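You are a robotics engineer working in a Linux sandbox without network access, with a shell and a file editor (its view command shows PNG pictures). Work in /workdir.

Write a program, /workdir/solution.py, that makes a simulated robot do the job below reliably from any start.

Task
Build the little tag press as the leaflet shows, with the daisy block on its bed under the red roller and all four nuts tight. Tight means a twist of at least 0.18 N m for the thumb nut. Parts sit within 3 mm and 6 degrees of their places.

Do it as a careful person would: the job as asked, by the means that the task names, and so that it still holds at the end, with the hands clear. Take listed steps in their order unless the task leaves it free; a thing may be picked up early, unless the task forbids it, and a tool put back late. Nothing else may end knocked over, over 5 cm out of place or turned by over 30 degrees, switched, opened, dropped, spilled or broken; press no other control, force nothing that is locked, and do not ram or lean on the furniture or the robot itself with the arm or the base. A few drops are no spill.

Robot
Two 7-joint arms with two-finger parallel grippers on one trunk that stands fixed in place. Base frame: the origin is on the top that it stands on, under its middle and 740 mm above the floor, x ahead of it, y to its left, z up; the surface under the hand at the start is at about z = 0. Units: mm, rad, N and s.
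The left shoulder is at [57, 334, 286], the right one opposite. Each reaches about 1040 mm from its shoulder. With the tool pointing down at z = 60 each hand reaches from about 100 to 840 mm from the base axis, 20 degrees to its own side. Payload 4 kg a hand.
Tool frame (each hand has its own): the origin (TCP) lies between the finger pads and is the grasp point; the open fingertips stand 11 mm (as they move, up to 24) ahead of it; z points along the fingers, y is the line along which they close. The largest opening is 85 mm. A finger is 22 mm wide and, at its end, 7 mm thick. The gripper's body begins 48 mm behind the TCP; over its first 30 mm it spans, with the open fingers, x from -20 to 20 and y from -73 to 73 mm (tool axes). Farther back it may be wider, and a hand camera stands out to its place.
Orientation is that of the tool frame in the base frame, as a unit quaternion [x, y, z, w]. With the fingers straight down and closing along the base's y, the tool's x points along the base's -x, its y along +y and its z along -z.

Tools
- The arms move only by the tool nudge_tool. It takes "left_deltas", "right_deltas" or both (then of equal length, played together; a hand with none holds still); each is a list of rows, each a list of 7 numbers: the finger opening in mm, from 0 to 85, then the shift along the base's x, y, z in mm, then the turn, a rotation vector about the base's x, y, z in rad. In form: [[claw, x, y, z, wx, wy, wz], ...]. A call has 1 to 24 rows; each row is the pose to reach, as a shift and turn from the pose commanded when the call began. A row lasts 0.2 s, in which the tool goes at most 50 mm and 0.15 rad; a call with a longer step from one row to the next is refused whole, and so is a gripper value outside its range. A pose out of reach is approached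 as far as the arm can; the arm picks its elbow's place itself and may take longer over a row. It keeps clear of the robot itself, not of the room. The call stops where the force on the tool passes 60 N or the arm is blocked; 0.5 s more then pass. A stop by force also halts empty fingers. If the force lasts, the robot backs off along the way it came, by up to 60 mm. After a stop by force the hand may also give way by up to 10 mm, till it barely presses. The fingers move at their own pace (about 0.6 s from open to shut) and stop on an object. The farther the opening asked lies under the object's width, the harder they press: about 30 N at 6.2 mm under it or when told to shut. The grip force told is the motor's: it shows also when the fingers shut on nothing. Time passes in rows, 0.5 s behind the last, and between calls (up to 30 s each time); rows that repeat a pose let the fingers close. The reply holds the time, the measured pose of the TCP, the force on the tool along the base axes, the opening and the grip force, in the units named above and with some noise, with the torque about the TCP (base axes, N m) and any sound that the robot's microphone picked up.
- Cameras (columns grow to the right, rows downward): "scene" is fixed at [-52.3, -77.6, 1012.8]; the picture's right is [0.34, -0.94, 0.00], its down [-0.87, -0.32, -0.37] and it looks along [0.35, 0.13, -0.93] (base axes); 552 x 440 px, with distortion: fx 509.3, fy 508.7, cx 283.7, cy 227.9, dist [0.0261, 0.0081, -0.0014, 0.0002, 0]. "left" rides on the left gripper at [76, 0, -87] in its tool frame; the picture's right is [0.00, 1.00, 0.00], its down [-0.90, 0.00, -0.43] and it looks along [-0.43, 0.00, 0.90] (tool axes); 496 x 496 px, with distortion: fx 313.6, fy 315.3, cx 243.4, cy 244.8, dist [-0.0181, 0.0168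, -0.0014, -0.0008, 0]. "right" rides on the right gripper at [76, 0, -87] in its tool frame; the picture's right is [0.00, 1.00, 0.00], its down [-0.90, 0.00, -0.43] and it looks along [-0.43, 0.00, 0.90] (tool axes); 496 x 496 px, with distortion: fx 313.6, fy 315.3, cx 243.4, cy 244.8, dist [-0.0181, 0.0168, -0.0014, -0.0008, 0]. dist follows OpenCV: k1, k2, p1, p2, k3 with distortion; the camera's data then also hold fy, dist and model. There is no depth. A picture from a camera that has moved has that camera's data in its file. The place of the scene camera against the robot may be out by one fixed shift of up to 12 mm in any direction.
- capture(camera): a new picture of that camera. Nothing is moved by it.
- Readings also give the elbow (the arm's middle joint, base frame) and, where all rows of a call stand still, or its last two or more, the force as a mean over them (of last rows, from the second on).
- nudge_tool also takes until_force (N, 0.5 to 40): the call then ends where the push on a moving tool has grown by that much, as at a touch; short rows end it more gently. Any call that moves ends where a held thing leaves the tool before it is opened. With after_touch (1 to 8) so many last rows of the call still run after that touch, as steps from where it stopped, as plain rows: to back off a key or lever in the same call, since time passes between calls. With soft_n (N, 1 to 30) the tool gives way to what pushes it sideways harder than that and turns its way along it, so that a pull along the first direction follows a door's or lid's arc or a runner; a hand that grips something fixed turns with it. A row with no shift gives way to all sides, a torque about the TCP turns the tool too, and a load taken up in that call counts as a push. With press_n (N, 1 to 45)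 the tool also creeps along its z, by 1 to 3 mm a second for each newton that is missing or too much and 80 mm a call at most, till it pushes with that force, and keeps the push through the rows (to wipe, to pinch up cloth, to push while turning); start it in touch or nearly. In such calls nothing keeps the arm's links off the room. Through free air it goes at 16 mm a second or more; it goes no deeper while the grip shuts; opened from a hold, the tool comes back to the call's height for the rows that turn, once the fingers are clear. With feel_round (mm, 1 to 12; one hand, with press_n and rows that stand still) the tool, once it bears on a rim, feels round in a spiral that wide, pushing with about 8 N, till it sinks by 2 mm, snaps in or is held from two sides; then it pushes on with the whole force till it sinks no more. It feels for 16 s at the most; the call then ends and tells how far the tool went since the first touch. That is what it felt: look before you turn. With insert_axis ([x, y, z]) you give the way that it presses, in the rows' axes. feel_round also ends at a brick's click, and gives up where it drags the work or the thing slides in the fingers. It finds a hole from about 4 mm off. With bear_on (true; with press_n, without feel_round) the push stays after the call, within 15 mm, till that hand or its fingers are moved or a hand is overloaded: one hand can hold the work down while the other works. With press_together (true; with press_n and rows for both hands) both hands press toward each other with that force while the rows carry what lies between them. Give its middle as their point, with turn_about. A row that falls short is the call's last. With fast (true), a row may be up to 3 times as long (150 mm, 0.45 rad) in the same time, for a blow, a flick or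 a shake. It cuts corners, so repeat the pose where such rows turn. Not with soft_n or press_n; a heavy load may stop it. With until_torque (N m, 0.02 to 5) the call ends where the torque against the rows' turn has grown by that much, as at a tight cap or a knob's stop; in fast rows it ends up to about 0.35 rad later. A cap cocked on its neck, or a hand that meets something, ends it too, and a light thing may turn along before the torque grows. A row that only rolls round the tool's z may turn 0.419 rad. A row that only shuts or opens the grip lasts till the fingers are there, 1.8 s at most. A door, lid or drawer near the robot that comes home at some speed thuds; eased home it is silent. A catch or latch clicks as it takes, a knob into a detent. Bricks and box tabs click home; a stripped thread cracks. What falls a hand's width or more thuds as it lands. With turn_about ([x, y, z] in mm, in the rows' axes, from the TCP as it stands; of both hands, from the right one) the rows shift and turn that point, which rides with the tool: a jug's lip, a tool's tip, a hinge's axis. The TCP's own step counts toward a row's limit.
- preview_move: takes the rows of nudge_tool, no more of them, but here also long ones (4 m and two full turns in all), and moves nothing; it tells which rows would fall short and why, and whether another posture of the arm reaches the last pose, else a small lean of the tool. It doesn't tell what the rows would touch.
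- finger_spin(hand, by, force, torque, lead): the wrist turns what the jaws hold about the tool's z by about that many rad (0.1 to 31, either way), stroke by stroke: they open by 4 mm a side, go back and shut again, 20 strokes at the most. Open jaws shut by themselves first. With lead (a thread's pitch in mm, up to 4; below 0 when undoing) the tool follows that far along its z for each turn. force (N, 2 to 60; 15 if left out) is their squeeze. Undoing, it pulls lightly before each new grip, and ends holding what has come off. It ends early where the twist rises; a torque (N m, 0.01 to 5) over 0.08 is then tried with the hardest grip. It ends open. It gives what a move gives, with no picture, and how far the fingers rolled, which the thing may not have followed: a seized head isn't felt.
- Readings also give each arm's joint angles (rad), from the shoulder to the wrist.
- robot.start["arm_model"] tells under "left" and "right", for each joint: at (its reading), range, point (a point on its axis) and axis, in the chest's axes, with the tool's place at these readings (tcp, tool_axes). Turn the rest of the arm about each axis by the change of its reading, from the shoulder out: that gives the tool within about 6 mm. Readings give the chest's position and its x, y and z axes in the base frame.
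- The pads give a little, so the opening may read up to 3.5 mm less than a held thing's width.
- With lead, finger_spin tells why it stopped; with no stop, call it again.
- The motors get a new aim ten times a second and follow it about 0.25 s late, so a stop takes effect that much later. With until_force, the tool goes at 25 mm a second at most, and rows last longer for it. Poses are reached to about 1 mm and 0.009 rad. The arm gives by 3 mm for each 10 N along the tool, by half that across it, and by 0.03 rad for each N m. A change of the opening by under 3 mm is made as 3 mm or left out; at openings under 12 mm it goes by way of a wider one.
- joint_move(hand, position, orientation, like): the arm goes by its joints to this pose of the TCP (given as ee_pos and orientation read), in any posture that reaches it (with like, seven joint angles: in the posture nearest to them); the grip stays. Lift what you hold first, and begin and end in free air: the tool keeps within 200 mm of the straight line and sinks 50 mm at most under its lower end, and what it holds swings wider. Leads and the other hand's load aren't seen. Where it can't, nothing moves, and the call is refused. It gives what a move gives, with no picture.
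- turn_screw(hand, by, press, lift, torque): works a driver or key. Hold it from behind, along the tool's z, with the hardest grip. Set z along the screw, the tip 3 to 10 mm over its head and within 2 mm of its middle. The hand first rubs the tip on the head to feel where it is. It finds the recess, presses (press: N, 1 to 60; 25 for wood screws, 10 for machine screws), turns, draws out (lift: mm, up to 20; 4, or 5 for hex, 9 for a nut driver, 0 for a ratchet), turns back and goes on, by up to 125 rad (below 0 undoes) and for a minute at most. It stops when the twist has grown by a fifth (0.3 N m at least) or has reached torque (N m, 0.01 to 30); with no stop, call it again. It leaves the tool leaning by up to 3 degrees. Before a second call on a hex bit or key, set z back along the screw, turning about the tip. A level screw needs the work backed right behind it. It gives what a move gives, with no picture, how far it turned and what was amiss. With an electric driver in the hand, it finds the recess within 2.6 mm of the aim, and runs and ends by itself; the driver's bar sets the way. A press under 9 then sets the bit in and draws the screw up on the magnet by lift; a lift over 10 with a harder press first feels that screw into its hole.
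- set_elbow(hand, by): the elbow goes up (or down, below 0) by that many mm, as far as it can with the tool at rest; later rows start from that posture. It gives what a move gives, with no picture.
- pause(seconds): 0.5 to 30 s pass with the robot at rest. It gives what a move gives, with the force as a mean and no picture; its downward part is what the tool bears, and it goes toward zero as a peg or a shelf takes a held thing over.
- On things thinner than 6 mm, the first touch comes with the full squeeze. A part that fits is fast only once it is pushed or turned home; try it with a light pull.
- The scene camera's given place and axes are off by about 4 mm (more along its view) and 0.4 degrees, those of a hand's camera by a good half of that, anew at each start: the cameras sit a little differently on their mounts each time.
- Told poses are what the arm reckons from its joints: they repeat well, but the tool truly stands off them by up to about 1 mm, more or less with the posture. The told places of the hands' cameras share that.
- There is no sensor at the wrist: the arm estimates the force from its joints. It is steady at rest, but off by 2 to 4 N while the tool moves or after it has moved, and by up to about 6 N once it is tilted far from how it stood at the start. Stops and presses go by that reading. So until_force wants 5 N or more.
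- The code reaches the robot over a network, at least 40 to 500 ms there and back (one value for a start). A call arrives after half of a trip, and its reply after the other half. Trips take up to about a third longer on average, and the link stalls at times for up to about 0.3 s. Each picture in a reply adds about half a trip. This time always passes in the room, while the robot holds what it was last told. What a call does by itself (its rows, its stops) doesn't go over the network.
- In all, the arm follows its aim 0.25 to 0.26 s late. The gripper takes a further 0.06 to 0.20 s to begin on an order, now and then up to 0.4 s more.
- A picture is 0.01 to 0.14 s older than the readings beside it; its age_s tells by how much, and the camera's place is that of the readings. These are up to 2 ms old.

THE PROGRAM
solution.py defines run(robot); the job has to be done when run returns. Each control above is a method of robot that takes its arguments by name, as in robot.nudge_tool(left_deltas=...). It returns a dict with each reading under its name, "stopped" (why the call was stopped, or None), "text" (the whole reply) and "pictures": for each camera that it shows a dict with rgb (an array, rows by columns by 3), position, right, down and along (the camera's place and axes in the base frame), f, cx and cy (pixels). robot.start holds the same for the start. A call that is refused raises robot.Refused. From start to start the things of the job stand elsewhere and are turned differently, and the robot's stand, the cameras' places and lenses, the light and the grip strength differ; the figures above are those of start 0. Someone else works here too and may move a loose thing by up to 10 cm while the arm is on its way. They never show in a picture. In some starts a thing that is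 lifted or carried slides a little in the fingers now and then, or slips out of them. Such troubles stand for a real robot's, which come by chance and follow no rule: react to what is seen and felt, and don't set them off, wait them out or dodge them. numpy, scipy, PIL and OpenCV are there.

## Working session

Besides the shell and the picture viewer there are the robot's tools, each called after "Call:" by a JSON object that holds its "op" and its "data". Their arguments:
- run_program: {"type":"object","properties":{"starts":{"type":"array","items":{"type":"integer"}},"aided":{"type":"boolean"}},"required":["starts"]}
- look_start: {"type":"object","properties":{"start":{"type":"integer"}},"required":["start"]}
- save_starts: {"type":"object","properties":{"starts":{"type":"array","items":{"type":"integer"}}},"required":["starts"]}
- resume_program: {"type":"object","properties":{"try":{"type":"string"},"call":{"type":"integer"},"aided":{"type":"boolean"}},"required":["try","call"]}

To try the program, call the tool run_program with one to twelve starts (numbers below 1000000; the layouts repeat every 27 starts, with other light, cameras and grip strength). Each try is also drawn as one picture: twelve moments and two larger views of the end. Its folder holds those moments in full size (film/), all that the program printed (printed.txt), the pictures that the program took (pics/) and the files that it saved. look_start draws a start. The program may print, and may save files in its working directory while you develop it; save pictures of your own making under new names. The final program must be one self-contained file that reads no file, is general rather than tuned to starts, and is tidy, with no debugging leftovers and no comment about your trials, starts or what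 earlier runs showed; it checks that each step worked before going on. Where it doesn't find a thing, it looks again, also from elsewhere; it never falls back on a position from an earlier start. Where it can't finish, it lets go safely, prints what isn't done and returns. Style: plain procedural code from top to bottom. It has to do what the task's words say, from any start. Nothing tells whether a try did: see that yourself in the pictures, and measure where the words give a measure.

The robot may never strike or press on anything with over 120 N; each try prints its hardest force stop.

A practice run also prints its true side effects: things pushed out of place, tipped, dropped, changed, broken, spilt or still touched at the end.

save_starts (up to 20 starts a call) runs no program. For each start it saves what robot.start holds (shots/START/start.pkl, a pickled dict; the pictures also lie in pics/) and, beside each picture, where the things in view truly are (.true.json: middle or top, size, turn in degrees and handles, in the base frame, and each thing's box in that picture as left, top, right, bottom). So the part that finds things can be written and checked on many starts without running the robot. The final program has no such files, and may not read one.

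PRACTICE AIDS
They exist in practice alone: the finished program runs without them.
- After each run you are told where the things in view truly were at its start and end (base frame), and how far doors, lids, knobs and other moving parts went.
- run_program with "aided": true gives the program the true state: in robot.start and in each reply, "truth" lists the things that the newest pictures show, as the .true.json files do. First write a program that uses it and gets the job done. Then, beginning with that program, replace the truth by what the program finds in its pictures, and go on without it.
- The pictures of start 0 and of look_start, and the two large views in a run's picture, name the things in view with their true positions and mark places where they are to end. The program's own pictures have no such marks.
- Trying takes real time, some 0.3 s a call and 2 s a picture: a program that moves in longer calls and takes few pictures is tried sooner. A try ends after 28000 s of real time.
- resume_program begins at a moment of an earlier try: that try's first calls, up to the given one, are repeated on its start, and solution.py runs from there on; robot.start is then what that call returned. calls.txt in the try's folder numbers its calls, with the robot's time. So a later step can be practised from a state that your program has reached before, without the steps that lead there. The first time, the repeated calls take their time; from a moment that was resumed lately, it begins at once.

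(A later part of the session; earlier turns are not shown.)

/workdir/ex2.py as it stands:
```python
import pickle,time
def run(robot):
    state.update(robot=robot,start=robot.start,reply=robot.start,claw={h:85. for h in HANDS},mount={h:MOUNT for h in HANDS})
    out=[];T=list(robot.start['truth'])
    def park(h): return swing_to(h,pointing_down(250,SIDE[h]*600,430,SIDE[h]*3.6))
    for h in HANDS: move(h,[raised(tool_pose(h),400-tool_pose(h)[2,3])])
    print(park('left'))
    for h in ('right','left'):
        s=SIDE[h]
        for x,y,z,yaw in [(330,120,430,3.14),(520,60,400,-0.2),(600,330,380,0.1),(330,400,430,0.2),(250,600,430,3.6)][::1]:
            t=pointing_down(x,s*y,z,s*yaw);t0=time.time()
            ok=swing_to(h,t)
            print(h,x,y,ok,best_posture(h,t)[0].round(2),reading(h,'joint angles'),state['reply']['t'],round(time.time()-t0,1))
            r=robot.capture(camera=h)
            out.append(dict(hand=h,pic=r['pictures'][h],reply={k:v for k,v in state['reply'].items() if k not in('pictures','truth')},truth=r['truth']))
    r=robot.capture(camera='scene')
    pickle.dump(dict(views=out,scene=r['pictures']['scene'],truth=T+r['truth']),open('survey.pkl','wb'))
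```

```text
truly, at the end (base frame, mm): tag press base middle [302.0, 19.0, 69.0], turned -86.0 degrees; side frame middle [439.0, 342.0, 50.0], turned 173.0 degrees; bearing block middle [361.0, 195.0, 25.0], turned -18.0 degrees; pressure block middle [258.0, 240.0, 9.0], turned -166.0 degrees; bridge bar middle [166.0, 100.0, 5.0], turned 142.0 degrees; side frame middle [615.0, -259.0, 50.0], turned -172.0 degrees; bearing block middle [264.0, -172.0, 25.0], turned 58.0 degrees; pressure block middle [187.0, -216.0, 9.0], turned -147.0 degrees; bridge bar middle [427.0, 50.0, 5.0], turned -109.0 degrees; steel roller middle [207.0, 342.0, 21.0], turned -125.0 degrees; rubber roller middle [247.0, 397.0, 22.0], turned -125.0 degrees; press bed middle [370.0, -374.0, 7.0], turned -83.0 degrees; daisy relief block middle [170.0, -425.0, 9.0], turned 71.0 degrees; thumb nut middle [130.0, -36.0, 8.0], turned -145.0 degrees; thumb nut middle [551.0, -328.0, 8.0], turned -152.0 degrees; thumb nut middle [352.0, -206.0, 8.0], turned -130.0 degrees
True
right 330 120 True [-0.43  0.21 -1.38  1.39  0.21  1.71 -0.91] [-0.332, 0.225, -1.269, 1.37, 0.222, 1.7, -0.899] 20.9 11.5
right 520 60 True [ 0.53  0.57 -0.    0.78  0.    1.79  2.81] [0.501, 0.571, -0.063, 0.78, 0.033, 1.792, 2.794] 32.6 12.6
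right 600 330 True [-0.36  0.69 -0.95  0.83  0.56  1.82  2.73] [-0.332, 0.705, -0.913, 0.803, 0.553, 1.819, 2.749] 35.8 3.1
right 330 400 True [-1.72  0.39 -2.06  1.54  0.35  1.78  2.65] [-1.602, 0.429, -1.969, 1.517, 0.405, 1.784, 2.628] 40.0 4.2
right 250 600 True [-2.18  0.2  -1.51  1.42  0.2   1.7   0.24] [-2.082, 0.276, -1.478, 1.396, 0.272, 1.716, 0.188] 48.0 8.2
left 330 120 True [-0.43  0.21 -1.38  1.39  0.21  1.71 -0.91] [-0.323, 0.237, -1.274, 1.363, 0.229, 1.707, -0.913] 53.4 5.3
left 520 60 True [0.53 0.57 0.   0.78 0.   1.79 2.81] [0.496, 0.571, -0.079, 0.78, 0.045, 1.791, 2.786] 65.0 10.7
left 600 330 True [-0.36  0.69 -0.95  0.83  0.56  1.82  2.73] [-0.337, 0.703, -0.918, 0.81, 0.557, 1.813, 2.744] 68.3 3.4
left 330 400 True [-1.72  0.39 -2.06  1.54  0.35  1.78  2.65] [-1.611, 0.431, -1.977, 1.52, 0.407, 1.782, 2.63] 72.5 3.9
left 250 600 True [-2.18  0.2  -1.51  1.42  0.21  1.7   0.24] [-2.08, 0.276, -1.482, 1.395, 0.278, 1.717, 0.188] 80.5 6.8

start 4: the program ran to its end; ended at 80 s after 24 calls; force stops 0; side effects: none; picture: runs/008_start4/film.png
truly, at the start (base frame, mm): tag press base middle [215.0, 68.0, 69.0], turned -1.0 degrees; side frame middle [335.0, 222.0, 50.0], turned -91.0 degrees; bearing block middle [246.0, 312.0, 25.0], turned -83.0 degrees; pressure block middle [174.0, 259.0, 9.0], turned 66.0 degrees; bridge bar middle [55.0, 215.0, 5.0], turned 70.0 degrees; side frame middle [292.0, -83.0, 50.0], turned 76.0 degrees; bearing block middle [405.0, 178.0, 25.0], turned 63.0 degrees; pressure block middle [314.0, -378.0, 9.0], turned -108.0 degrees; bridge bar middle [169.0, -40.0, 5.0], turned -176.0 degrees; steel roller middle [327.0, 443.0, 21.0], turned -95.0 degrees; rubber roller middle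 [333.0, 511.0, 22.0], turned -95.0 degrees; press bed middle [365.0, -230.0, 7.0], turned -90.0 degrees; daisy relief block middle [476.0, -160.0, 9.0], turned 42.0 degrees; thumb nut middle [441.0, -43.0, 8.0], turned -13.0 degrees; thumb nut middle [374.0, 71.0, 8.0], turned -41.0 degrees; thumb nut middle [488.0, -261.0, 8.0], turned 148.0 degrees
truly, at the end (base frame, mm): tag press base middle [215.0, 68.0, 69.0], turned -1.0 degrees; side frame middle [335.0, 222.0, 50.0], turned -91.0 degrees; bearing block middle [246.0, 312.0, 25.0], turned -83.0 degrees; pressure block middle [174.0, 259.0, 9.0], turned 66.0 degrees; bridge bar middle [55.0, 215.0, 5.0], turned 70.0 degrees; side frame middle [292.0, -83.0, 50.0], turned 76.0 degrees; bearing block middle [405.0, 178.0, 25.0], turned 63.0 degrees; pressure block middle [314.0, -378.0, 9.0], turned -108.0 degrees; bridge bar middle [169.0, -40.0, 5.0], turned -176.0 degrees; steel roller middle [327.0, 443.0, 21.0], turned -95.0 degrees; rubber roller middle [333.0, 511.0, 22.0], turned -95.0 degrees; press bed middle [365.0, -230.0, 7.0], turned -90.0 degrees; daisy relief block middle [476.0, -160.0, 9.0], turned 42.0 degrees; thumb nut middle [441.0, -43.0, 8.0], turned -13.0 degrees; thumb nut middle [374.0, 71.0, 8.0], turned -41.0 degrees; thumb nut middle [488.0, -261.0, 8.0], turned 148.0 degrees
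True
right 330 120 True [-0.43  0.21 -1.38  1.39  0.21  1.71 -0.91] [-0.323, 0.232, -1.264, 1.363, 0.222, 1.705, -0.897] 21.5 10.7
right 520 60 True [ 0.53  0.57 -0.    0.78  0.    1.79  2.81] [0.513, 0.572, -0.037, 0.778, 0.021, 1.794, 2.801] 33.0 11.9
right 600 330 True [-0.36  0.69 -0.95  0.83  0.56  1.82  2.73] [-0.33, 0.707, -0.915, 0.801, 0.559, 1.822, 2.744] 36.1 3.7
right 330 400 True [-1.72  0.39 -2.06  1.54  0.35  1.78  2.65] [-1.599, 0.433, -1.967, 1.515, 0.405, 1.787, 2.627] 40.1 4.9
right 250 600 True [-2.18  0.2  -1.51  1.42  0.21  1.7   0.24] [-2.08, 0.279, -1.487, 1.396, 0.279, 1.716, 0.182] 48.0 7.6
left 330 120 True [-0.43  0.21 -1.38  1.39  0.21  1.71 -0.91] [-0.326, 0.234, -1.274, 1.365, 0.229, 1.705, -0.915] 53.2 5.6
left 520 60 True [ 0.53  0.57 -0.    0.78  0.    1.79  2.81] [0.51, 0.571, -0.044, 0.777, 0.024, 1.796, 2.8] 64.7 10.6
left 600 330 True [-0.36  0.69 -0.95  0.83  0.56  1.82  2.73] [-0.33, 0.7, -0.902, 0.808, 0.548, 1.813, 2.744] 67.8 2.9
left 330 400 True [-1.72  0.39 -2.06  1.54  0.35  1.78  2.65] [-1.606, 0.435, -1.974, 1.518, 0.407, 1.784, 2.63] 71.8 3.7
left 250 600 True [-2.18  0.2  -1.51  1.42  0.21  1.7   0.24] [-2.072, 0.272, -1.473, 1.395, 0.276, 1.716, 0.187] 79.8 7.7

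start 5: the program ran to its end; ended at 82 s after 24 calls; force stops 0; side effects: none; picture: runs/008_start5/film.png
truly, at the start (base frame, mm): tag press base middle [264.0, 83.0, 69.0], turned 88.0 degrees; side frame middle [111.0, 142.0, 50.0], turned 157.0 degrees; bearing block middle [443.0, 237.0, 25.0], turned 113.0 degrees; pressure block middle [212.0, 230.0, 9.0], turned -170.0 degrees; bridge bar middle [453.0, 30.0, 5.0], turned -103.0 degrees; side frame middle [225.0, -383.0, 50.0], turned 135.0 degrees; bearing block middle [138.0, 50.0, 25.0], turned -91.0 degrees; pressure block middle [370.0, 249.0, 9.0], turned -103.0 degrees; bridge bar middle [112.0, -164.0, 5.0], turned -28.0 degrees; steel roller middle [363.0, 360.0, 21.0], turned -67.0 degrees; rubber roller middle [336.0, 422.0, 22.0], turned -67.0 degrees; press bed middle [380.0, -298.0, 7.0], turned -171.0 degrees; daisy relief block middle [367.0, -68.0, 9.0], turned -169.0 degrees; thumb nut middle [466.0, -185.0, 8.0], turned -172.0 degrees; thumb nut middle [249.0, -176.0, 8.0], turned -29.0 degrees; thumb nut middle [120.0, -65.0, 8.0], turned 63.0 degrees
truly, at the end (base frame, mm): tag press base middle [264.0, 83.0, 69.0], turned 88.0 degrees; side frame middle [111.0, 142.0, 50.0], turned 157.0 degrees; bearing block middle [443.0, 237.0, 25.0], turned 113.0 degrees; pressure block middle [212.0, 230.0, 9.0], turned -170.0 degrees; bridge bar middle [453.0, 30.0, 5.0], turned -103.0 degrees; side frame middle [225.0, -383.0, 50.0], turned 135.0 degrees; bearing block middle [138.0, 50.0, 25.0], turned -91.0 degrees; pressure block middle [370.0, 249.0, 9.0], turned -103.0 degrees; bridge bar middle [112.0, -164.0, 5.0], turned -28.0 degrees; steel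 roller middle [363.0, 360.0, 21.0], turned -67.0 degrees; rubber roller middle [336.0, 422.0, 22.0], turned -67.0 degrees; press bed middle [380.0, -298.0, 7.0], turned -171.0 degrees; daisy relief block middle [367.0, -68.0, 9.0], turned -169.0 degrees; thumb nut middle [249.0, -176.0, 8.0], turned -29.0 degrees; thumb nut middle [120.0, -65.0, 8.0], turned 63.0 degrees; thumb nut middle [283.0, -84.0, 8.0], turned -145.0 degrees
True
right 330 120 True [-0.43  0.21 -1.38  1.39  0.21  1.71 -0.91] [-0.326, 0.227, -1.258, 1.365, 0.215, 1.702, -0.888] 21.8 10.1
right 520 60 True [ 0.53  0.57 -0.    0.78  0.    1.79  2.81] [0.501, 0.572, -0.066, 0.777, 0.035, 1.794, 2.793] 33.4 11.9
right 600 330 True [-0.36  0.69 -0.95  0.83  0.56  1.82  2.73] [-0.335, 0.703, -0.915, 0.806, 0.555, 1.815, 2.749] 36.5 3.3
right 330 400 True [-1.72  0.39 -2.06  1.54  0.35  1.78  2.65] [-1.6, 0.436, -1.972, 1.518, 0.407, 1.784, 2.625] 40.7 4.0
right 250 600 True [-2.18  0.2  -1.51  1.42  0.2   1.7   0.24] [-2.073, 0.278, -1.48, 1.395, 0.281, 1.719, 0.176] 48.7 7.3
left 330 120 True [-0.43  0.21 -1.38  1.39  0.21  1.71 -0.91] [-0.332, 0.23, -1.272, 1.367, 0.223, 1.702, -0.906] 54.2 5.7
left 520 60 True [ 0.53  0.57 -0.    0.78  0.    1.79  2.81] [0.497, 0.576, -0.079, 0.77, 0.045, 1.801, 2.793] 65.8 9.9
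left 600 330 True [-0.36  0.69 -0.95  0.83  0.56  1.82  2.73] [-0.33, 0.705, -0.913, 0.801, 0.555, 1.82, 2.744] 69.0 3.1
left 330 400 True [-1.72  0.39 -2.06  1.54  0.35  1.78  2.65] [-1.607, 0.431, -1.972, 1.518, 0.405, 1.782, 2.627] 73.2 4.0
left 250 600 True [-2.18  0.2  -1.51  1.42  0.21  1.7   0.24] [-2.084, 0.271, -1.48, 1.396, 0.272, 1.714, 0.187] 81.2 6.9

start 6: the program ran to its end; ended at 85 s after 24 calls; force stops 0; side effects: none; picture: runs/008_start6/film.png
truly, at the start (base frame, mm): tag press base middle [234.0, -223.0, 69.0], turned -24.0 degrees; side frame middle [-4.0, 118.0, 50.0], turned -10.0 degrees; bearing block middle [374.0, -63.0, 25.0], turned -26.0 degrees; pressure block middle [120.0, 189.0, 9.0], turned -28.0 degrees; bridge bar middle [123.0, -85.0, 5.0], turned 98.0 degrees; side frame middle [544.0, -453.0, 50.0], turned 60.0 degrees; bearing block middle [648.0, -229.0, 25.0], turned -76.0 degrees; pressure block middle [354.0, -8.0, 9.0], turned 2.0 degrees; bridge bar middle [450.0, -335.0, 5.0], turned 134.0 degrees; steel roller middle [189.0, 7.0, 21.0], turned -44.0 degrees; rubber roller middle [140.0, 54.0, 22.0], turned -44.0 degrees; press bed middle [557.0, -211.0, 7.0], turned 55.0 degrees; daisy relief block middle [361.0, -135.0, 9.0], turned -153.0 degrees; thumb nut middle [688.0, -196.0, 8.0], turned -178.0 degrees; thumb nut middle [710.0, -427.0, 8.0], turned -111.0 degrees; thumb nut middle [435.0, -388.0, 8.0], turned -20.0 degrees
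truly, at the end (base frame, mm): tag press base middle [234.0, -223.0, 69.0], turned -24.0 degrees; side frame middle [-4.0, 118.0, 50.0], turned -10.0 degrees; bearing block middle [374.0, -63.0, 25.0], turned -26.0 degrees; pressure block middle [120.0, 189.0, 9.0], turned -28.0 degrees; bridge bar middle [123.0, -85.0, 5.0], turned 98.0 degrees; side frame middle [544.0, -453.0, 50.0], turned 60.0 degrees; bearing block middle [648.0, -229.0, 25.0], turned -76.0 degrees; pressure block middle [354.0, -8.0, 9.0], turned 2.0 degrees; bridge bar middle [450.0, -335.0, 5.0], turned 134.0 degrees; steel roller middle [189.0, 7.0, 21.0], turned -44.0 degrees; rubber roller middle [140.0, 54.0, 22.0], turned -44.0 degrees; press bed middle [557.0, -211.0, 7.0], turned 55.0 degrees; daisy relief block middle [361.0, -135.0, 9.0], turned -153.0 degrees; thumb nut middle [710.0, -427.0, 8.0], turned -111.0 degrees; thumb nut middle [435.0, -388.0, 8.0], turned -20.0 degrees; thumb nut middle [449.0, -159.0, 8.0], turned -177.0 degrees
True
right 330 120 True [-0.43  0.21 -1.38  1.39  0.21  1.71 -0.91] [-0.332, 0.23, -1.269, 1.367, 0.22, 1.702, -0.897] 18.6 7.2
right 520 60 True [ 0.53  0.57  0.    0.78 -0.    1.79  2.81] [0.497, 0.574, -0.07, 0.773, 0.037, 1.798, 2.789] 30.8 12.0
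right 600 330 True [-0.36  0.69 -0.95  0.83  0.56  1.82  2.73] [-0.335, 0.702, -0.913, 0.81, 0.555, 1.813, 2.749] 34.5 2.9
right 330 400 True [-1.72  0.39 -2.06  1.54  0.35  1.78  2.65] [-1.6, 0.435, -1.974, 1.517, 0.408, 1.787, 2.623] 39.4 4.4
right 250 600 True [-2.18  0.2  -1.51  1.42  0.21  1.7   0.24] [-2.075, 0.274, -1.477, 1.393, 0.278, 1.717, 0.182] 48.0 8.0
left 330 120 True [-0.43  0.21 -1.38  1.39  0.21  1.71 -0.91] [-0.33, 0.23, -1.271, 1.367, 0.223, 1.703, -0.902] 54.0 5.6
left 520 60 True [ 0.53  0.57  0.    0.78 -0.    1.79  2.81] [0.508, 0.572, -0.052, 0.778, 0.03, 1.792, 2.794] 66.2 10.4
left 600 330 True [-0.36  0.69 -0.95  0.83  0.56  1.82  2.73] [-0.328, 0.705, -0.913, 0.803, 0.56, 1.819, 2.744] 70.0 3.9
left 330 400 True [-1.72  0.39 -2.06  1.54  0.35  1.78  2.65] [-1.597, 0.44, -1.974, 1.518, 0.412, 1.787, 2.621] 74.8 4.7
left 250 600 True [-2.18  0.2  -1.51  1.42  0.21  1.7   0.24] [-2.084, 0.276, -1.485, 1.396, 0.276, 1.716, 0.187] 83.4 8.0

start 7: the program ran to its end; ended at 80 s after 24 calls; force stops 0; side effects: none; picture: runs/008_start7/film.png
truly, at the start (base frame, mm): tag press base middle [309.0, 67.0, 69.0], turned 1.0 degrees; side frame middle [504.0, 351.0, 50.0], turned -150.0 degrees; bearing block middle [188.0, 279.0, 25.0], turned -47.0 degrees; pressure block middle [321.0, 181.0, 9.0], turned -92.0 degrees; bridge bar middle [388.0, 171.0, 5.0], turned -6.0 degrees; side frame middle [196.0, -329.0, 50.0], turned -38.0 degrees; bearing block middle [501.0, -216.0, 25.0], turned -162.0 degrees; pressure block middle [514.0, -368.0, 9.0], turned -180.0 degrees; bridge bar middle [120.0, -105.0, 5.0], turned -2.0 degrees; steel roller middle [309.0, 390.0, 21.0], turned -71.0 degrees; rubber roller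 middle [286.0, 454.0, 22.0], turned -71.0 degrees; press bed middle [404.0, -335.0, 7.0], turned -90.0 degrees; daisy relief block middle [200.0, -454.0, 9.0], turned -65.0 degrees; thumb nut middle [163.0, -169.0, 8.0], turned -98.0 degrees; thumb nut middle [214.0, -42.0, 8.0], turned -11.0 degrees; thumb nut middle [196.0, -94.0, 8.0], turned 171.0 degrees
truly, at the end (base frame, mm): tag press base middle [309.0, 67.0, 69.0], turned 1.0 degrees; side frame middle [504.0, 351.0, 50.0], turned -150.0 degrees; bearing block middle [188.0, 279.0, 25.0], turned -47.0 degrees; pressure block middle [321.0, 181.0, 9.0], turned -92.0 degrees; bridge bar middle [388.0, 171.0, 5.0], turned -6.0 degrees; side frame middle [196.0, -329.0, 50.0], turned -38.0 degrees; bearing block middle [501.0, -216.0, 25.0], turned -162.0 degrees; pressure block middle [514.0, -368.0, 9.0], turned -180.0 degrees; bridge bar middle [120.0, -105.0, 5.0], turned -2.0 degrees; steel roller middle [309.0, 390.0, 21.0], turned -71.0 degrees; rubber roller middle [286.0, 454.0, 22.0], turned -71.0 degrees; press bed middle [404.0, -335.0, 7.0], turned -90.0 degrees; daisy relief block middle [200.0, -454.0, 9.0], turned -65.0 degrees; thumb nut middle [163.0, -169.0, 8.0], turned -98.0 degrees; thumb nut middle [214.0, -42.0, 8.0], turned -11.0 degrees; thumb nut middle [196.0, -94.0, 8.0], turned 171.0 degrees
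True
right 330 120 True [-0.43  0.21 -1.38  1.39  0.21  1.71 -0.91] [-0.321, 0.225, -1.258, 1.368, 0.222, 1.7, -0.894] 20.8 11.1
right 520 60 True [ 0.53  0.57 -0.    0.78  0.    1.79  2.81] [0.504, 0.574, -0.056, 0.773, 0.03, 1.798, 2.796] 32.3 11.1
right 600 330 True [-0.36  0.69 -0.95  0.83  0.56  1.82  2.73] [-0.33, 0.705, -0.915, 0.803, 0.559, 1.822, 2.747] 35.4 3.5
right 330 400 True [-1.72  0.39 -2.06  1.54  0.35  1.78  2.65] [-1.606, 0.436, -1.974, 1.518, 0.405, 1.784, 2.627] 39.6 4.3
right 250 600 True [-2.18  0.2  -1.51  1.42  0.2   1.7   0.24] [-2.08, 0.279, -1.485, 1.396, 0.279, 1.717, 0.185] 47.5 8.3
left 330 120 True [-0.43  0.21 -1.38  1.39  0.21  1.71 -0.91] [-0.328, 0.229, -1.269, 1.367, 0.223, 1.702, -0.908] 52.8 6.8
left 520 60 True [0.53 0.57 0.   0.78 0.   1.79 2.81] [0.503, 0.576, -0.059, 0.77, 0.031, 1.799, 2.793] 64.4 10.6
left 600 330 True [-0.36  0.69 -0.95  0.83  0.56  1.82  2.73] [-0.333, 0.703, -0.915, 0.808, 0.555, 1.815, 2.747] 67.5 3.5
left 330 400 True [-1.72  0.39 -2.06  1.54  0.35  1.78  2.65] [-1.606, 0.433, -1.976, 1.518, 0.407, 1.784, 2.632] 71.6 4.0
left 250 600 True [-2.18  0.2  -1.51  1.42  0.2   1.7   0.24] [-2.087, 0.265, -1.478, 1.4, 0.271, 1.71, 0.195] 79.5 8.1

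start 8: the program ran to its end; ended at 85 s after 24 calls; force stops 0; side effects: none; picture: runs/008_start8/film.png
truly, at the start (base frame, mm): tag press base middle [295.0, 84.0, 69.0], turned -4.0 degrees; side frame middle [399.0, 304.0, 50.0], turned -140.0 degrees; bearing block middle [124.0, 222.0, 25.0], turned -172.0 degrees; pressure block middle [348.0, 226.0, 9.0], turned -110.0 degrees; bridge bar middle [173.0, 329.0, 5.0], turned -168.0 degrees; side frame middle [393.0, -44.0, 50.0], turned -31.0 degrees; bearing block middle [213.0, -151.0, 25.0], turned 70.0 degrees; pressure block middle [331.0, -252.0, 9.0], turned 4.0 degrees; bridge bar middle [212.0, -80.0, 5.0], turned 24.0 degrees; steel roller middle [289.0, 419.0, 21.0], turned -68.0 degrees; rubber roller middle [263.0, 482.0, 22.0], turned -68.0 degrees; press bed middle [423.0, -261.0, 7.0], turned -75.0 degrees; daisy relief block middle [196.0, -327.0, 9.0], turned -14.0 degrees; thumb nut middle [302.0, -140.0, 8.0], turned -160.0 degrees; thumb nut middle [297.0, -38.0, 8.0], turned 120.0 degrees; thumb nut middle [570.0, -143.0, 8.0], turned 89.0 degrees
truly, at the end (base frame, mm): tag press base middle [295.0, 84.0, 69.0], turned -4.0 degrees; side frame middle [399.0, 304.0, 50.0], turned -140.0 degrees; bearing block middle [124.0, 222.0, 25.0], turned -172.0 degrees; pressure block middle [348.0, 226.0, 9.0], turned -110.0 degrees; bridge bar middle [173.0, 329.0, 5.0], turned -168.0 degrees; side frame middle [393.0, -44.0, 50.0], turned -31.0 degrees; bearing block middle [213.0, -151.0, 25.0], turned 70.0 degrees; pressure block middle [331.0, -252.0, 9.0], turned 4.0 degrees; bridge bar middle [212.0, -80.0, 5.0], turned 24.0 degrees; steel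 roller middle [289.0, 419.0, 21.0], turned -68.0 degrees; rubber roller middle [263.0, 482.0, 22.0], turned -68.0 degrees; press bed middle [423.0, -261.0, 7.0], turned -75.0 degrees; daisy relief block middle [196.0, -327.0, 9.0], turned -14.0 degrees; thumb nut middle [302.0, -140.0, 8.0], turned -160.0 degrees; thumb nut middle [297.0, -38.0, 8.0], turned 120.0 degrees; thumb nut middle [570.0, -143.0, 8.0], turned 89.0 degrees
True
right 330 120 True [-0.43  0.21 -1.38  1.39  0.21  1.71 -0.91] [-0.333, 0.225, -1.262, 1.368, 0.213, 1.698, -0.887] 21.9 11.6
right 520 60 True [ 0.53  0.57 -0.    0.78  0.    1.79  2.81] [0.501, 0.572, -0.065, 0.775, 0.033, 1.798, 2.793] 33.9 12.7
right 600 330 True [-0.36  0.69 -0.95  0.83  0.56  1.82  2.73] [-0.335, 0.705, -0.92, 0.806, 0.557, 1.817, 2.747] 37.4 3.1
right 330 400 True [-1.72  0.39 -2.06  1.54  0.35  1.78  2.65] [-1.609, 0.429, -1.974, 1.518, 0.403, 1.782, 2.627] 42.0 4.8
right 250 600 True [-2.18  0.2  -1.51  1.42  0.21  1.7   0.24] [-2.066, 0.276, -1.47, 1.391, 0.278, 1.723, 0.183] 50.3 8.4
left 330 120 True [-0.43  0.21 -1.38  1.39  0.21  1.71 -0.91] [-0.328, 0.232, -1.271, 1.367, 0.225, 1.702, -0.908] 56.1 5.5
left 520 60 True [ 0.53  0.57 -0.    0.78  0.    1.79  2.81] [0.511, 0.572, -0.038, 0.777, 0.021, 1.794, 2.8] 68.0 10.5
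left 600 330 True [-0.36  0.69 -0.95  0.83  0.56  1.82  2.73] [-0.333, 0.705, -0.922, 0.805, 0.562, 1.817, 2.74] 71.5 3.0
left 330 400 True [-1.72  0.39 -2.06  1.54  0.35  1.78  2.65] [-1.606, 0.429, -1.97, 1.517, 0.403, 1.782, 2.632] 76.0 3.7
left 250 600 True [-2.18  0.2  -1.51  1.42  0.2   1.7   0.24] [-2.084, 0.276, -1.485, 1.396, 0.278, 1.716, 0.18] 84.4 8.3

start 9: the program ran to its end; ended at 78 s after 24 calls; force stops 0; side effects: none; picture: runs/008_start9/film.png
truly, at the start (base frame, mm): tag press base middle [308.0, -100.0, 69.0], turned 136.0 degrees; side frame middle [240.0, 232.0, 50.0], turned -78.0 degrees; bearing block middle [170.0, 13.0, 25.0], turned -65.0 degrees; pressure block middle [196.0, -148.0, 9.0], turned -140.0 degrees; bridge bar middle [29.0, -149.0, 5.0], turned 171.0 degrees; side frame middle [381.0, -279.0, 50.0], turned -145.0 degrees; bearing block middle [218.0, -218.0, 25.0], turned 88.0 degrees; pressure block middle [259.0, -357.0, 9.0], turned -66.0 degrees; bridge bar middle [349.0, -492.0, 5.0], turned 43.0 degrees; steel roller middle [152.0, 115.0, 21.0], turned -33.0 degrees; rubber roller middle [94.0, 151.0, 22.0], turned -33.0 degrees; press bed middle [531.0, -353.0, 7.0], turned -37.0 degrees; daisy relief block middle [739.0, -84.0, 9.0], turned 87.0 degrees; thumb nut middle [368.0, -403.0, 8.0], turned -143.0 degrees; thumb nut middle [708.0, -336.0, 8.0], turned -83.0 degrees; thumb nut middle [670.0, -422.0, 8.0], turned 174.0 degrees
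truly, at the end (base frame, mm): tag press base middle [308.0, -100.0, 69.0], turned 136.0 degrees; side frame middle [240.0, 232.0, 50.0], turned -78.0 degrees; bearing block middle [170.0, 13.0, 25.0], turned -65.0 degrees; pressure block middle [196.0, -148.0, 9.0], turned -140.0 degrees; bridge bar middle [29.0, -149.0, 5.0], turned 171.0 degrees; side frame middle [381.0, -279.0, 50.0], turned -145.0 degrees; bearing block middle [218.0, -218.0, 25.0], turned 88.0 degrees; pressure block middle [259.0, -357.0, 9.0], turned -66.0 degrees; bridge bar middle [349.0, -492.0, 5.0], turned 43.0 degrees; steel roller middle [152.0, 115.0, 21.0], turned -33.0 degrees; rubber roller middle [94.0, 151.0, 22.0], turned -33.0 degrees; press bed middle [531.0, -353.0, 7.0], turned -37.0 degrees; thumb nut middle [368.0, -403.0, 8.0], turned -143.0 degrees; thumb nut middle [708.0, -336.0, 8.0], turned -83.0 degrees; thumb nut middle [670.0, -422.0, 8.0], turned 174.0 degrees; thumb nut middle [593.0, -267.0, 8.0], turned 140.0 degrees
True
right 330 120 True [-0.43  0.21 -1.38  1.39  0.21  1.71 -0.91] [-0.319, 0.232, -1.262, 1.365, 0.223, 1.705, -0.904] 17.3 6.9
right 520 60 True [ 0.53  0.57 -0.    0.78  0.    1.79  2.81] [0.515, 0.569, -0.031, 0.778, 0.017, 1.794, 2.801] 29.0 11.4
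right 600 330 True [-0.36  0.69 -0.95  0.83  0.56  1.82  2.73] [-0.335, 0.702, -0.915, 0.81, 0.553, 1.813, 2.747] 32.3 3.1
right 330 400 True [-1.72  0.39 -2.06  1.54  0.35  1.78  2.65] [-1.602, 0.436, -1.976, 1.518, 0.41, 1.784, 2.625] 36.6 4.2
right 250 600 True [-2.18  0.2  -1.51  1.42  0.2   1.7   0.24] [-2.091, 0.267, -1.482, 1.4, 0.271, 1.707, 0.194] 44.7 7.7
left 330 120 True [-0.43  0.21 -1.38  1.39  0.21  1.71 -0.91] [-0.335, 0.229, -1.269, 1.368, 0.218, 1.698, -0.897] 50.2 5.5
left 520 60 True [ 0.53  0.57 -0.    0.78  0.    1.79  2.81] [0.51, 0.571, -0.044, 0.778, 0.021, 1.792, 2.8] 61.9 11.3
left 600 330 True [-0.36  0.69 -0.95  0.83  0.56  1.82  2.73] [-0.332, 0.705, -0.916, 0.805, 0.56, 1.82, 2.74] 65.2 4.2
left 330 400 True [-1.72  0.39 -2.06  1.54  0.35  1.78  2.65] [-1.614, 0.433, -1.977, 1.52, 0.405, 1.78, 2.63] 69.5 4.1
left 250 600 True [-2.18  0.2  -1.51  1.42  0.21  1.7   0.24] [-2.084, 0.276, -1.485, 1.396, 0.276, 1.716, 0.185] 77.6 8.5

start 10: the program ran to its end; ended at 79 s after 24 calls; force stops 0; side effects: none; picture: runs/008_start10/film.png
truly, at the start (base frame, mm): tag press base middle [313.0, 88.0, 69.0], turned -95.0 degrees; side frame middle [444.0, 501.0, 50.0], turned -127.0 degrees; bearing block middle [279.0, 345.0, 25.0], turned 171.0 degrees; pressure block middle [433.0, -33.0, 9.0], turned -177.0 degrees; bridge bar middle [338.0, 249.0, 5.0], turned 41.0 degrees; side frame middle [314.0, -130.0, 50.0], turned 67.0 degrees; bearing block middle [126.0, 139.0, 25.0], turned -161.0 degrees; bridge bar middle [210.0, -145.0, 5.0], turned 89.0 degrees; steel roller middle [296.0, 429.0, 21.0], turned -68.0 degrees; rubber roller middle [270.0, 492.0, 22.0], turned -68.0 degrees; press bed middle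 [235.0, -343.0, 7.0], turned -3.0 degrees; daisy relief block middle [317.0, -427.0, 9.0], turned -45.0 degrees; thumb nut middle [407.0, -240.0, 8.0], turned -169.0 degrees; thumb nut middle [424.0, -108.0, 8.0], turned 140.0 degrees; thumb nut middle [108.0, -69.0, 8.0], turned 67.0 degrees; thumb nut middle [180.0, -19.0, 8.0], turned 41.0 degrees
truly, at the end (base frame, mm): tag press base middle [313.0, 88.0, 69.0], turned -95.0 degrees; side frame middle [444.0, 501.0, 50.0], turned -127.0 degrees; bearing block middle [279.0, 345.0, 25.0], turned 171.0 degrees; pressure block middle [433.0, -33.0, 9.0], turned -177.0 degrees; bridge bar middle [338.0, 249.0, 5.0], turned 41.0 degrees; side frame middle [314.0, -130.0, 50.0], turned 67.0 degrees; bearing block middle [126.0, 139.0, 25.0], turned -161.0 degrees; bridge bar middle [210.0, -145.0, 5.0], turned 89.0 degrees; steel roller middle [296.0, 429.0, 21.0], turned -68.0 degrees; rubber roller middle [270.0, 492.0, 22.0], turned -68.0 degrees; press bed middle [235.0, -343.0, 7.0], turned -3.0 degrees; daisy relief block middle [317.0, -427.0, 9.0], turned -45.0 degrees; thumb nut middle [407.0, -240.0, 8.0], turned -169.0 degrees; thumb nut middle [424.0, -108.0, 8.0], turned 140.0 degrees; thumb nut middle [108.0, -69.0, 8.0], turned 67.0 degrees; thumb nut middle [180.0, -19.0, 8.0], turned 41.0 degrees
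True
right 330 120 True [-0.43  0.21 -1.38  1.39  0.21  1.71 -0.91] [-0.323, 0.229, -1.257, 1.363, 0.216, 1.703, -0.897] 20.9 11.3
right 520 60 True [ 0.53  0.57  0.    0.78 -0.    1.79  2.81] [0.51, 0.569, -0.044, 0.78, 0.023, 1.792, 2.798] 32.4 12.0
right 600 330 True [-0.36  0.69 -0.95  0.83  0.56  1.82  2.73] [-0.335, 0.703, -0.918, 0.812, 0.559, 1.813, 2.744] 35.4 2.8
right 330 400 True [-1.72  0.39 -2.06  1.54  0.35  1.78  2.65] [-1.609, 0.433, -1.974, 1.517, 0.403, 1.784, 2.634] 39.5 3.9
right 250 600 True [-2.18  0.2  -1.51  1.42  0.2   1.7   0.24] [-2.077, 0.269, -1.47, 1.395, 0.271, 1.716, 0.192] 47.3 7.9
left 330 120 True [-0.43  0.21 -1.38  1.39  0.21  1.71 -0.91] [-0.332, 0.23, -1.272, 1.367, 0.223, 1.702, -0.908] 52.6 5.6
left 520 60 True [ 0.53  0.57  0.    0.78 -0.    1.79  2.81] [0.501, 0.574, -0.061, 0.773, 0.031, 1.796, 2.793] 64.1 10.4
left 600 330 True [-0.36  0.69 -0.95  0.83  0.56  1.82  2.73] [-0.332, 0.705, -0.915, 0.805, 0.555, 1.819, 2.745] 67.2 3.5
left 330 400 True [-1.72  0.39 -2.06  1.54  0.35  1.78  2.65] [-1.604, 0.436, -1.977, 1.518, 0.408, 1.785, 2.623] 71.2 4.1
left 250 600 True [-2.18  0.2  -1.51  1.42  0.2   1.7   0.24] [-2.084, 0.279, -1.487, 1.395, 0.276, 1.717, 0.185] 79.1 6.6

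start 11: the program ran to its end; ended at 79 s after 24 calls; force stops 0; side effects: none; picture: runs/008_start11/film.png
truly, at the start (base frame, mm): tag press base middle [282.0, -12.0, 69.0], turned -91.0 degrees; side frame middle [366.0, 230.0, 50.0], turned -1.0 degrees; bearing block middle [421.0, -56.0, 25.0], turned -165.0 degrees; pressure block middle [369.0, 124.0, 9.0], turned 7.0 degrees; bridge bar middle [249.0, 215.0, 5.0], turned 11.0 degrees; bearing block middle [479.0, -305.0, 25.0], turned -158.0 degrees; bridge bar middle [151.0, -110.0, 5.0], turned -57.0 degrees; steel roller middle [374.0, 314.0, 21.0], turned -80.0 degrees; rubber roller middle [361.0, 381.0, 22.0], turned -80.0 degrees; press bed middle [396.0, -250.0, 7.0], turned -91.0 degrees; daisy relief block middle [451.0, -424.0, 9.0], turned -116.0 degrees; thumb nut middle [420.0, 55.0, 8.0], turned -99.0 degrees; thumb nut middle [600.0, -219.0, 8.0], turned 69.0 degrees; thumb nut middle [328.0, -270.0, 8.0], turned 150.0 degrees; thumb nut middle [85.0, -88.0, 8.0], turned 9.0 degrees; leaflet middle [562.0, 54.0, 133.0], turned -88.0 degrees
truly, at the end (base frame, mm): tag press base middle [282.0, -12.0, 69.0], turned -91.0 degrees; side frame middle [366.0, 230.0, 50.0], turned -1.0 degrees; bearing block middle [421.0, -56.0, 25.0], turned -165.0 degrees; pressure block middle [369.0, 124.0, 9.0], turned 7.0 degrees; bridge bar middle [249.0, 215.0, 5.0], turned 11.0 degrees; side frame middle [214.0, -333.0, 50.0], turned 120.0 degrees; bearing block middle [479.0, -305.0, 25.0], turned -158.0 degrees; pressure block middle [134.0, -200.0, 9.0], turned 143.0 degrees; bridge bar middle [151.0, -110.0, 5.0], turned -57.0 degrees; steel roller middle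 [374.0, 314.0, 21.0], turned -80.0 degrees; rubber roller middle [361.0, 381.0, 22.0], turned -80.0 degrees; press bed middle [396.0, -250.0, 7.0], turned -91.0 degrees; daisy relief block middle [451.0, -424.0, 9.0], turned -116.0 degrees; thumb nut middle [420.0, 55.0, 8.0], turned -99.0 degrees; thumb nut middle [600.0, -219.0, 8.0], turned 69.0 degrees; thumb nut middle [328.0, -270.0, 8.0], turned 150.0 degrees
truly, parts that move: embossing roller carrier plate slides from 0 (shut) to 250 (open) mm: 0 at the start, 0 to 0 on the way, 0 at the end
True
right 330 120 True [-0.43  0.21 -1.38  1.39  0.21  1.71 -0.91] [-0.318, 0.227, -1.253, 1.365, 0.218, 1.703, -0.895] 20.6 12.5
right 520 60 True [ 0.53  0.57 -0.    0.78  0.    1.79  2.81] [0.497, 0.574, -0.072, 0.773, 0.037, 1.798, 2.793] 32.1 12.9
right 600 330 True [-0.36  0.69 -0.95  0.83  0.56  1.82  2.73] [-0.332, 0.705, -0.916, 0.806, 0.559, 1.819, 2.744] 35.1 3.1
right 330 400 True [-1.72  0.39 -2.06  1.54  0.35  1.78  2.65] [-1.604, 0.436, -1.977, 1.52, 0.408, 1.785, 2.625] 39.2 3.7
right 250 600 True [-2.18  0.2  -1.51  1.42  0.2   1.7   0.24] [-2.068, 0.276, -1.471, 1.391, 0.278, 1.721, 0.188] 47.1 7.8
left 330 120 True [-0.43  0.21 -1.38  1.39  0.21  1.71 -0.91] [-0.33, 0.227, -1.269, 1.368, 0.222, 1.7, -0.902] 52.4 5.7
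left 520 60 True [ 0.53  0.57 -0.    0.78  0.    1.79  2.81] [0.501, 0.572, -0.066, 0.778, 0.037, 1.794, 2.791] 63.9 9.7
left 600 330 True [-0.36  0.69 -0.95  0.83  0.56  1.82  2.73] [-0.328, 0.705, -0.909, 0.803, 0.555, 1.819, 2.747] 66.9 2.8
left 330 400 True [-1.72  0.39 -2.06  1.54  0.35  1.78  2.65] [-1.6, 0.438, -1.977, 1.518, 0.412, 1.785, 2.623] 71.0 4.3
left 250 600 True [-2.18  0.2  -1.51  1.42  0.2   1.7   0.24] [-2.079, 0.278, -1.485, 1.395, 0.279, 1.719, 0.185] 78.9 7.3
```

```bash
cd /workdir; sed -i 's/print(park(.left.))/park("left")/; s/^ *print(h,x,y.*$/            if not ok: print(h,x,y)/' ex2.py; cat src/[a-e]_*.py ex2.py > solution.py
```

```text
(no output)
```

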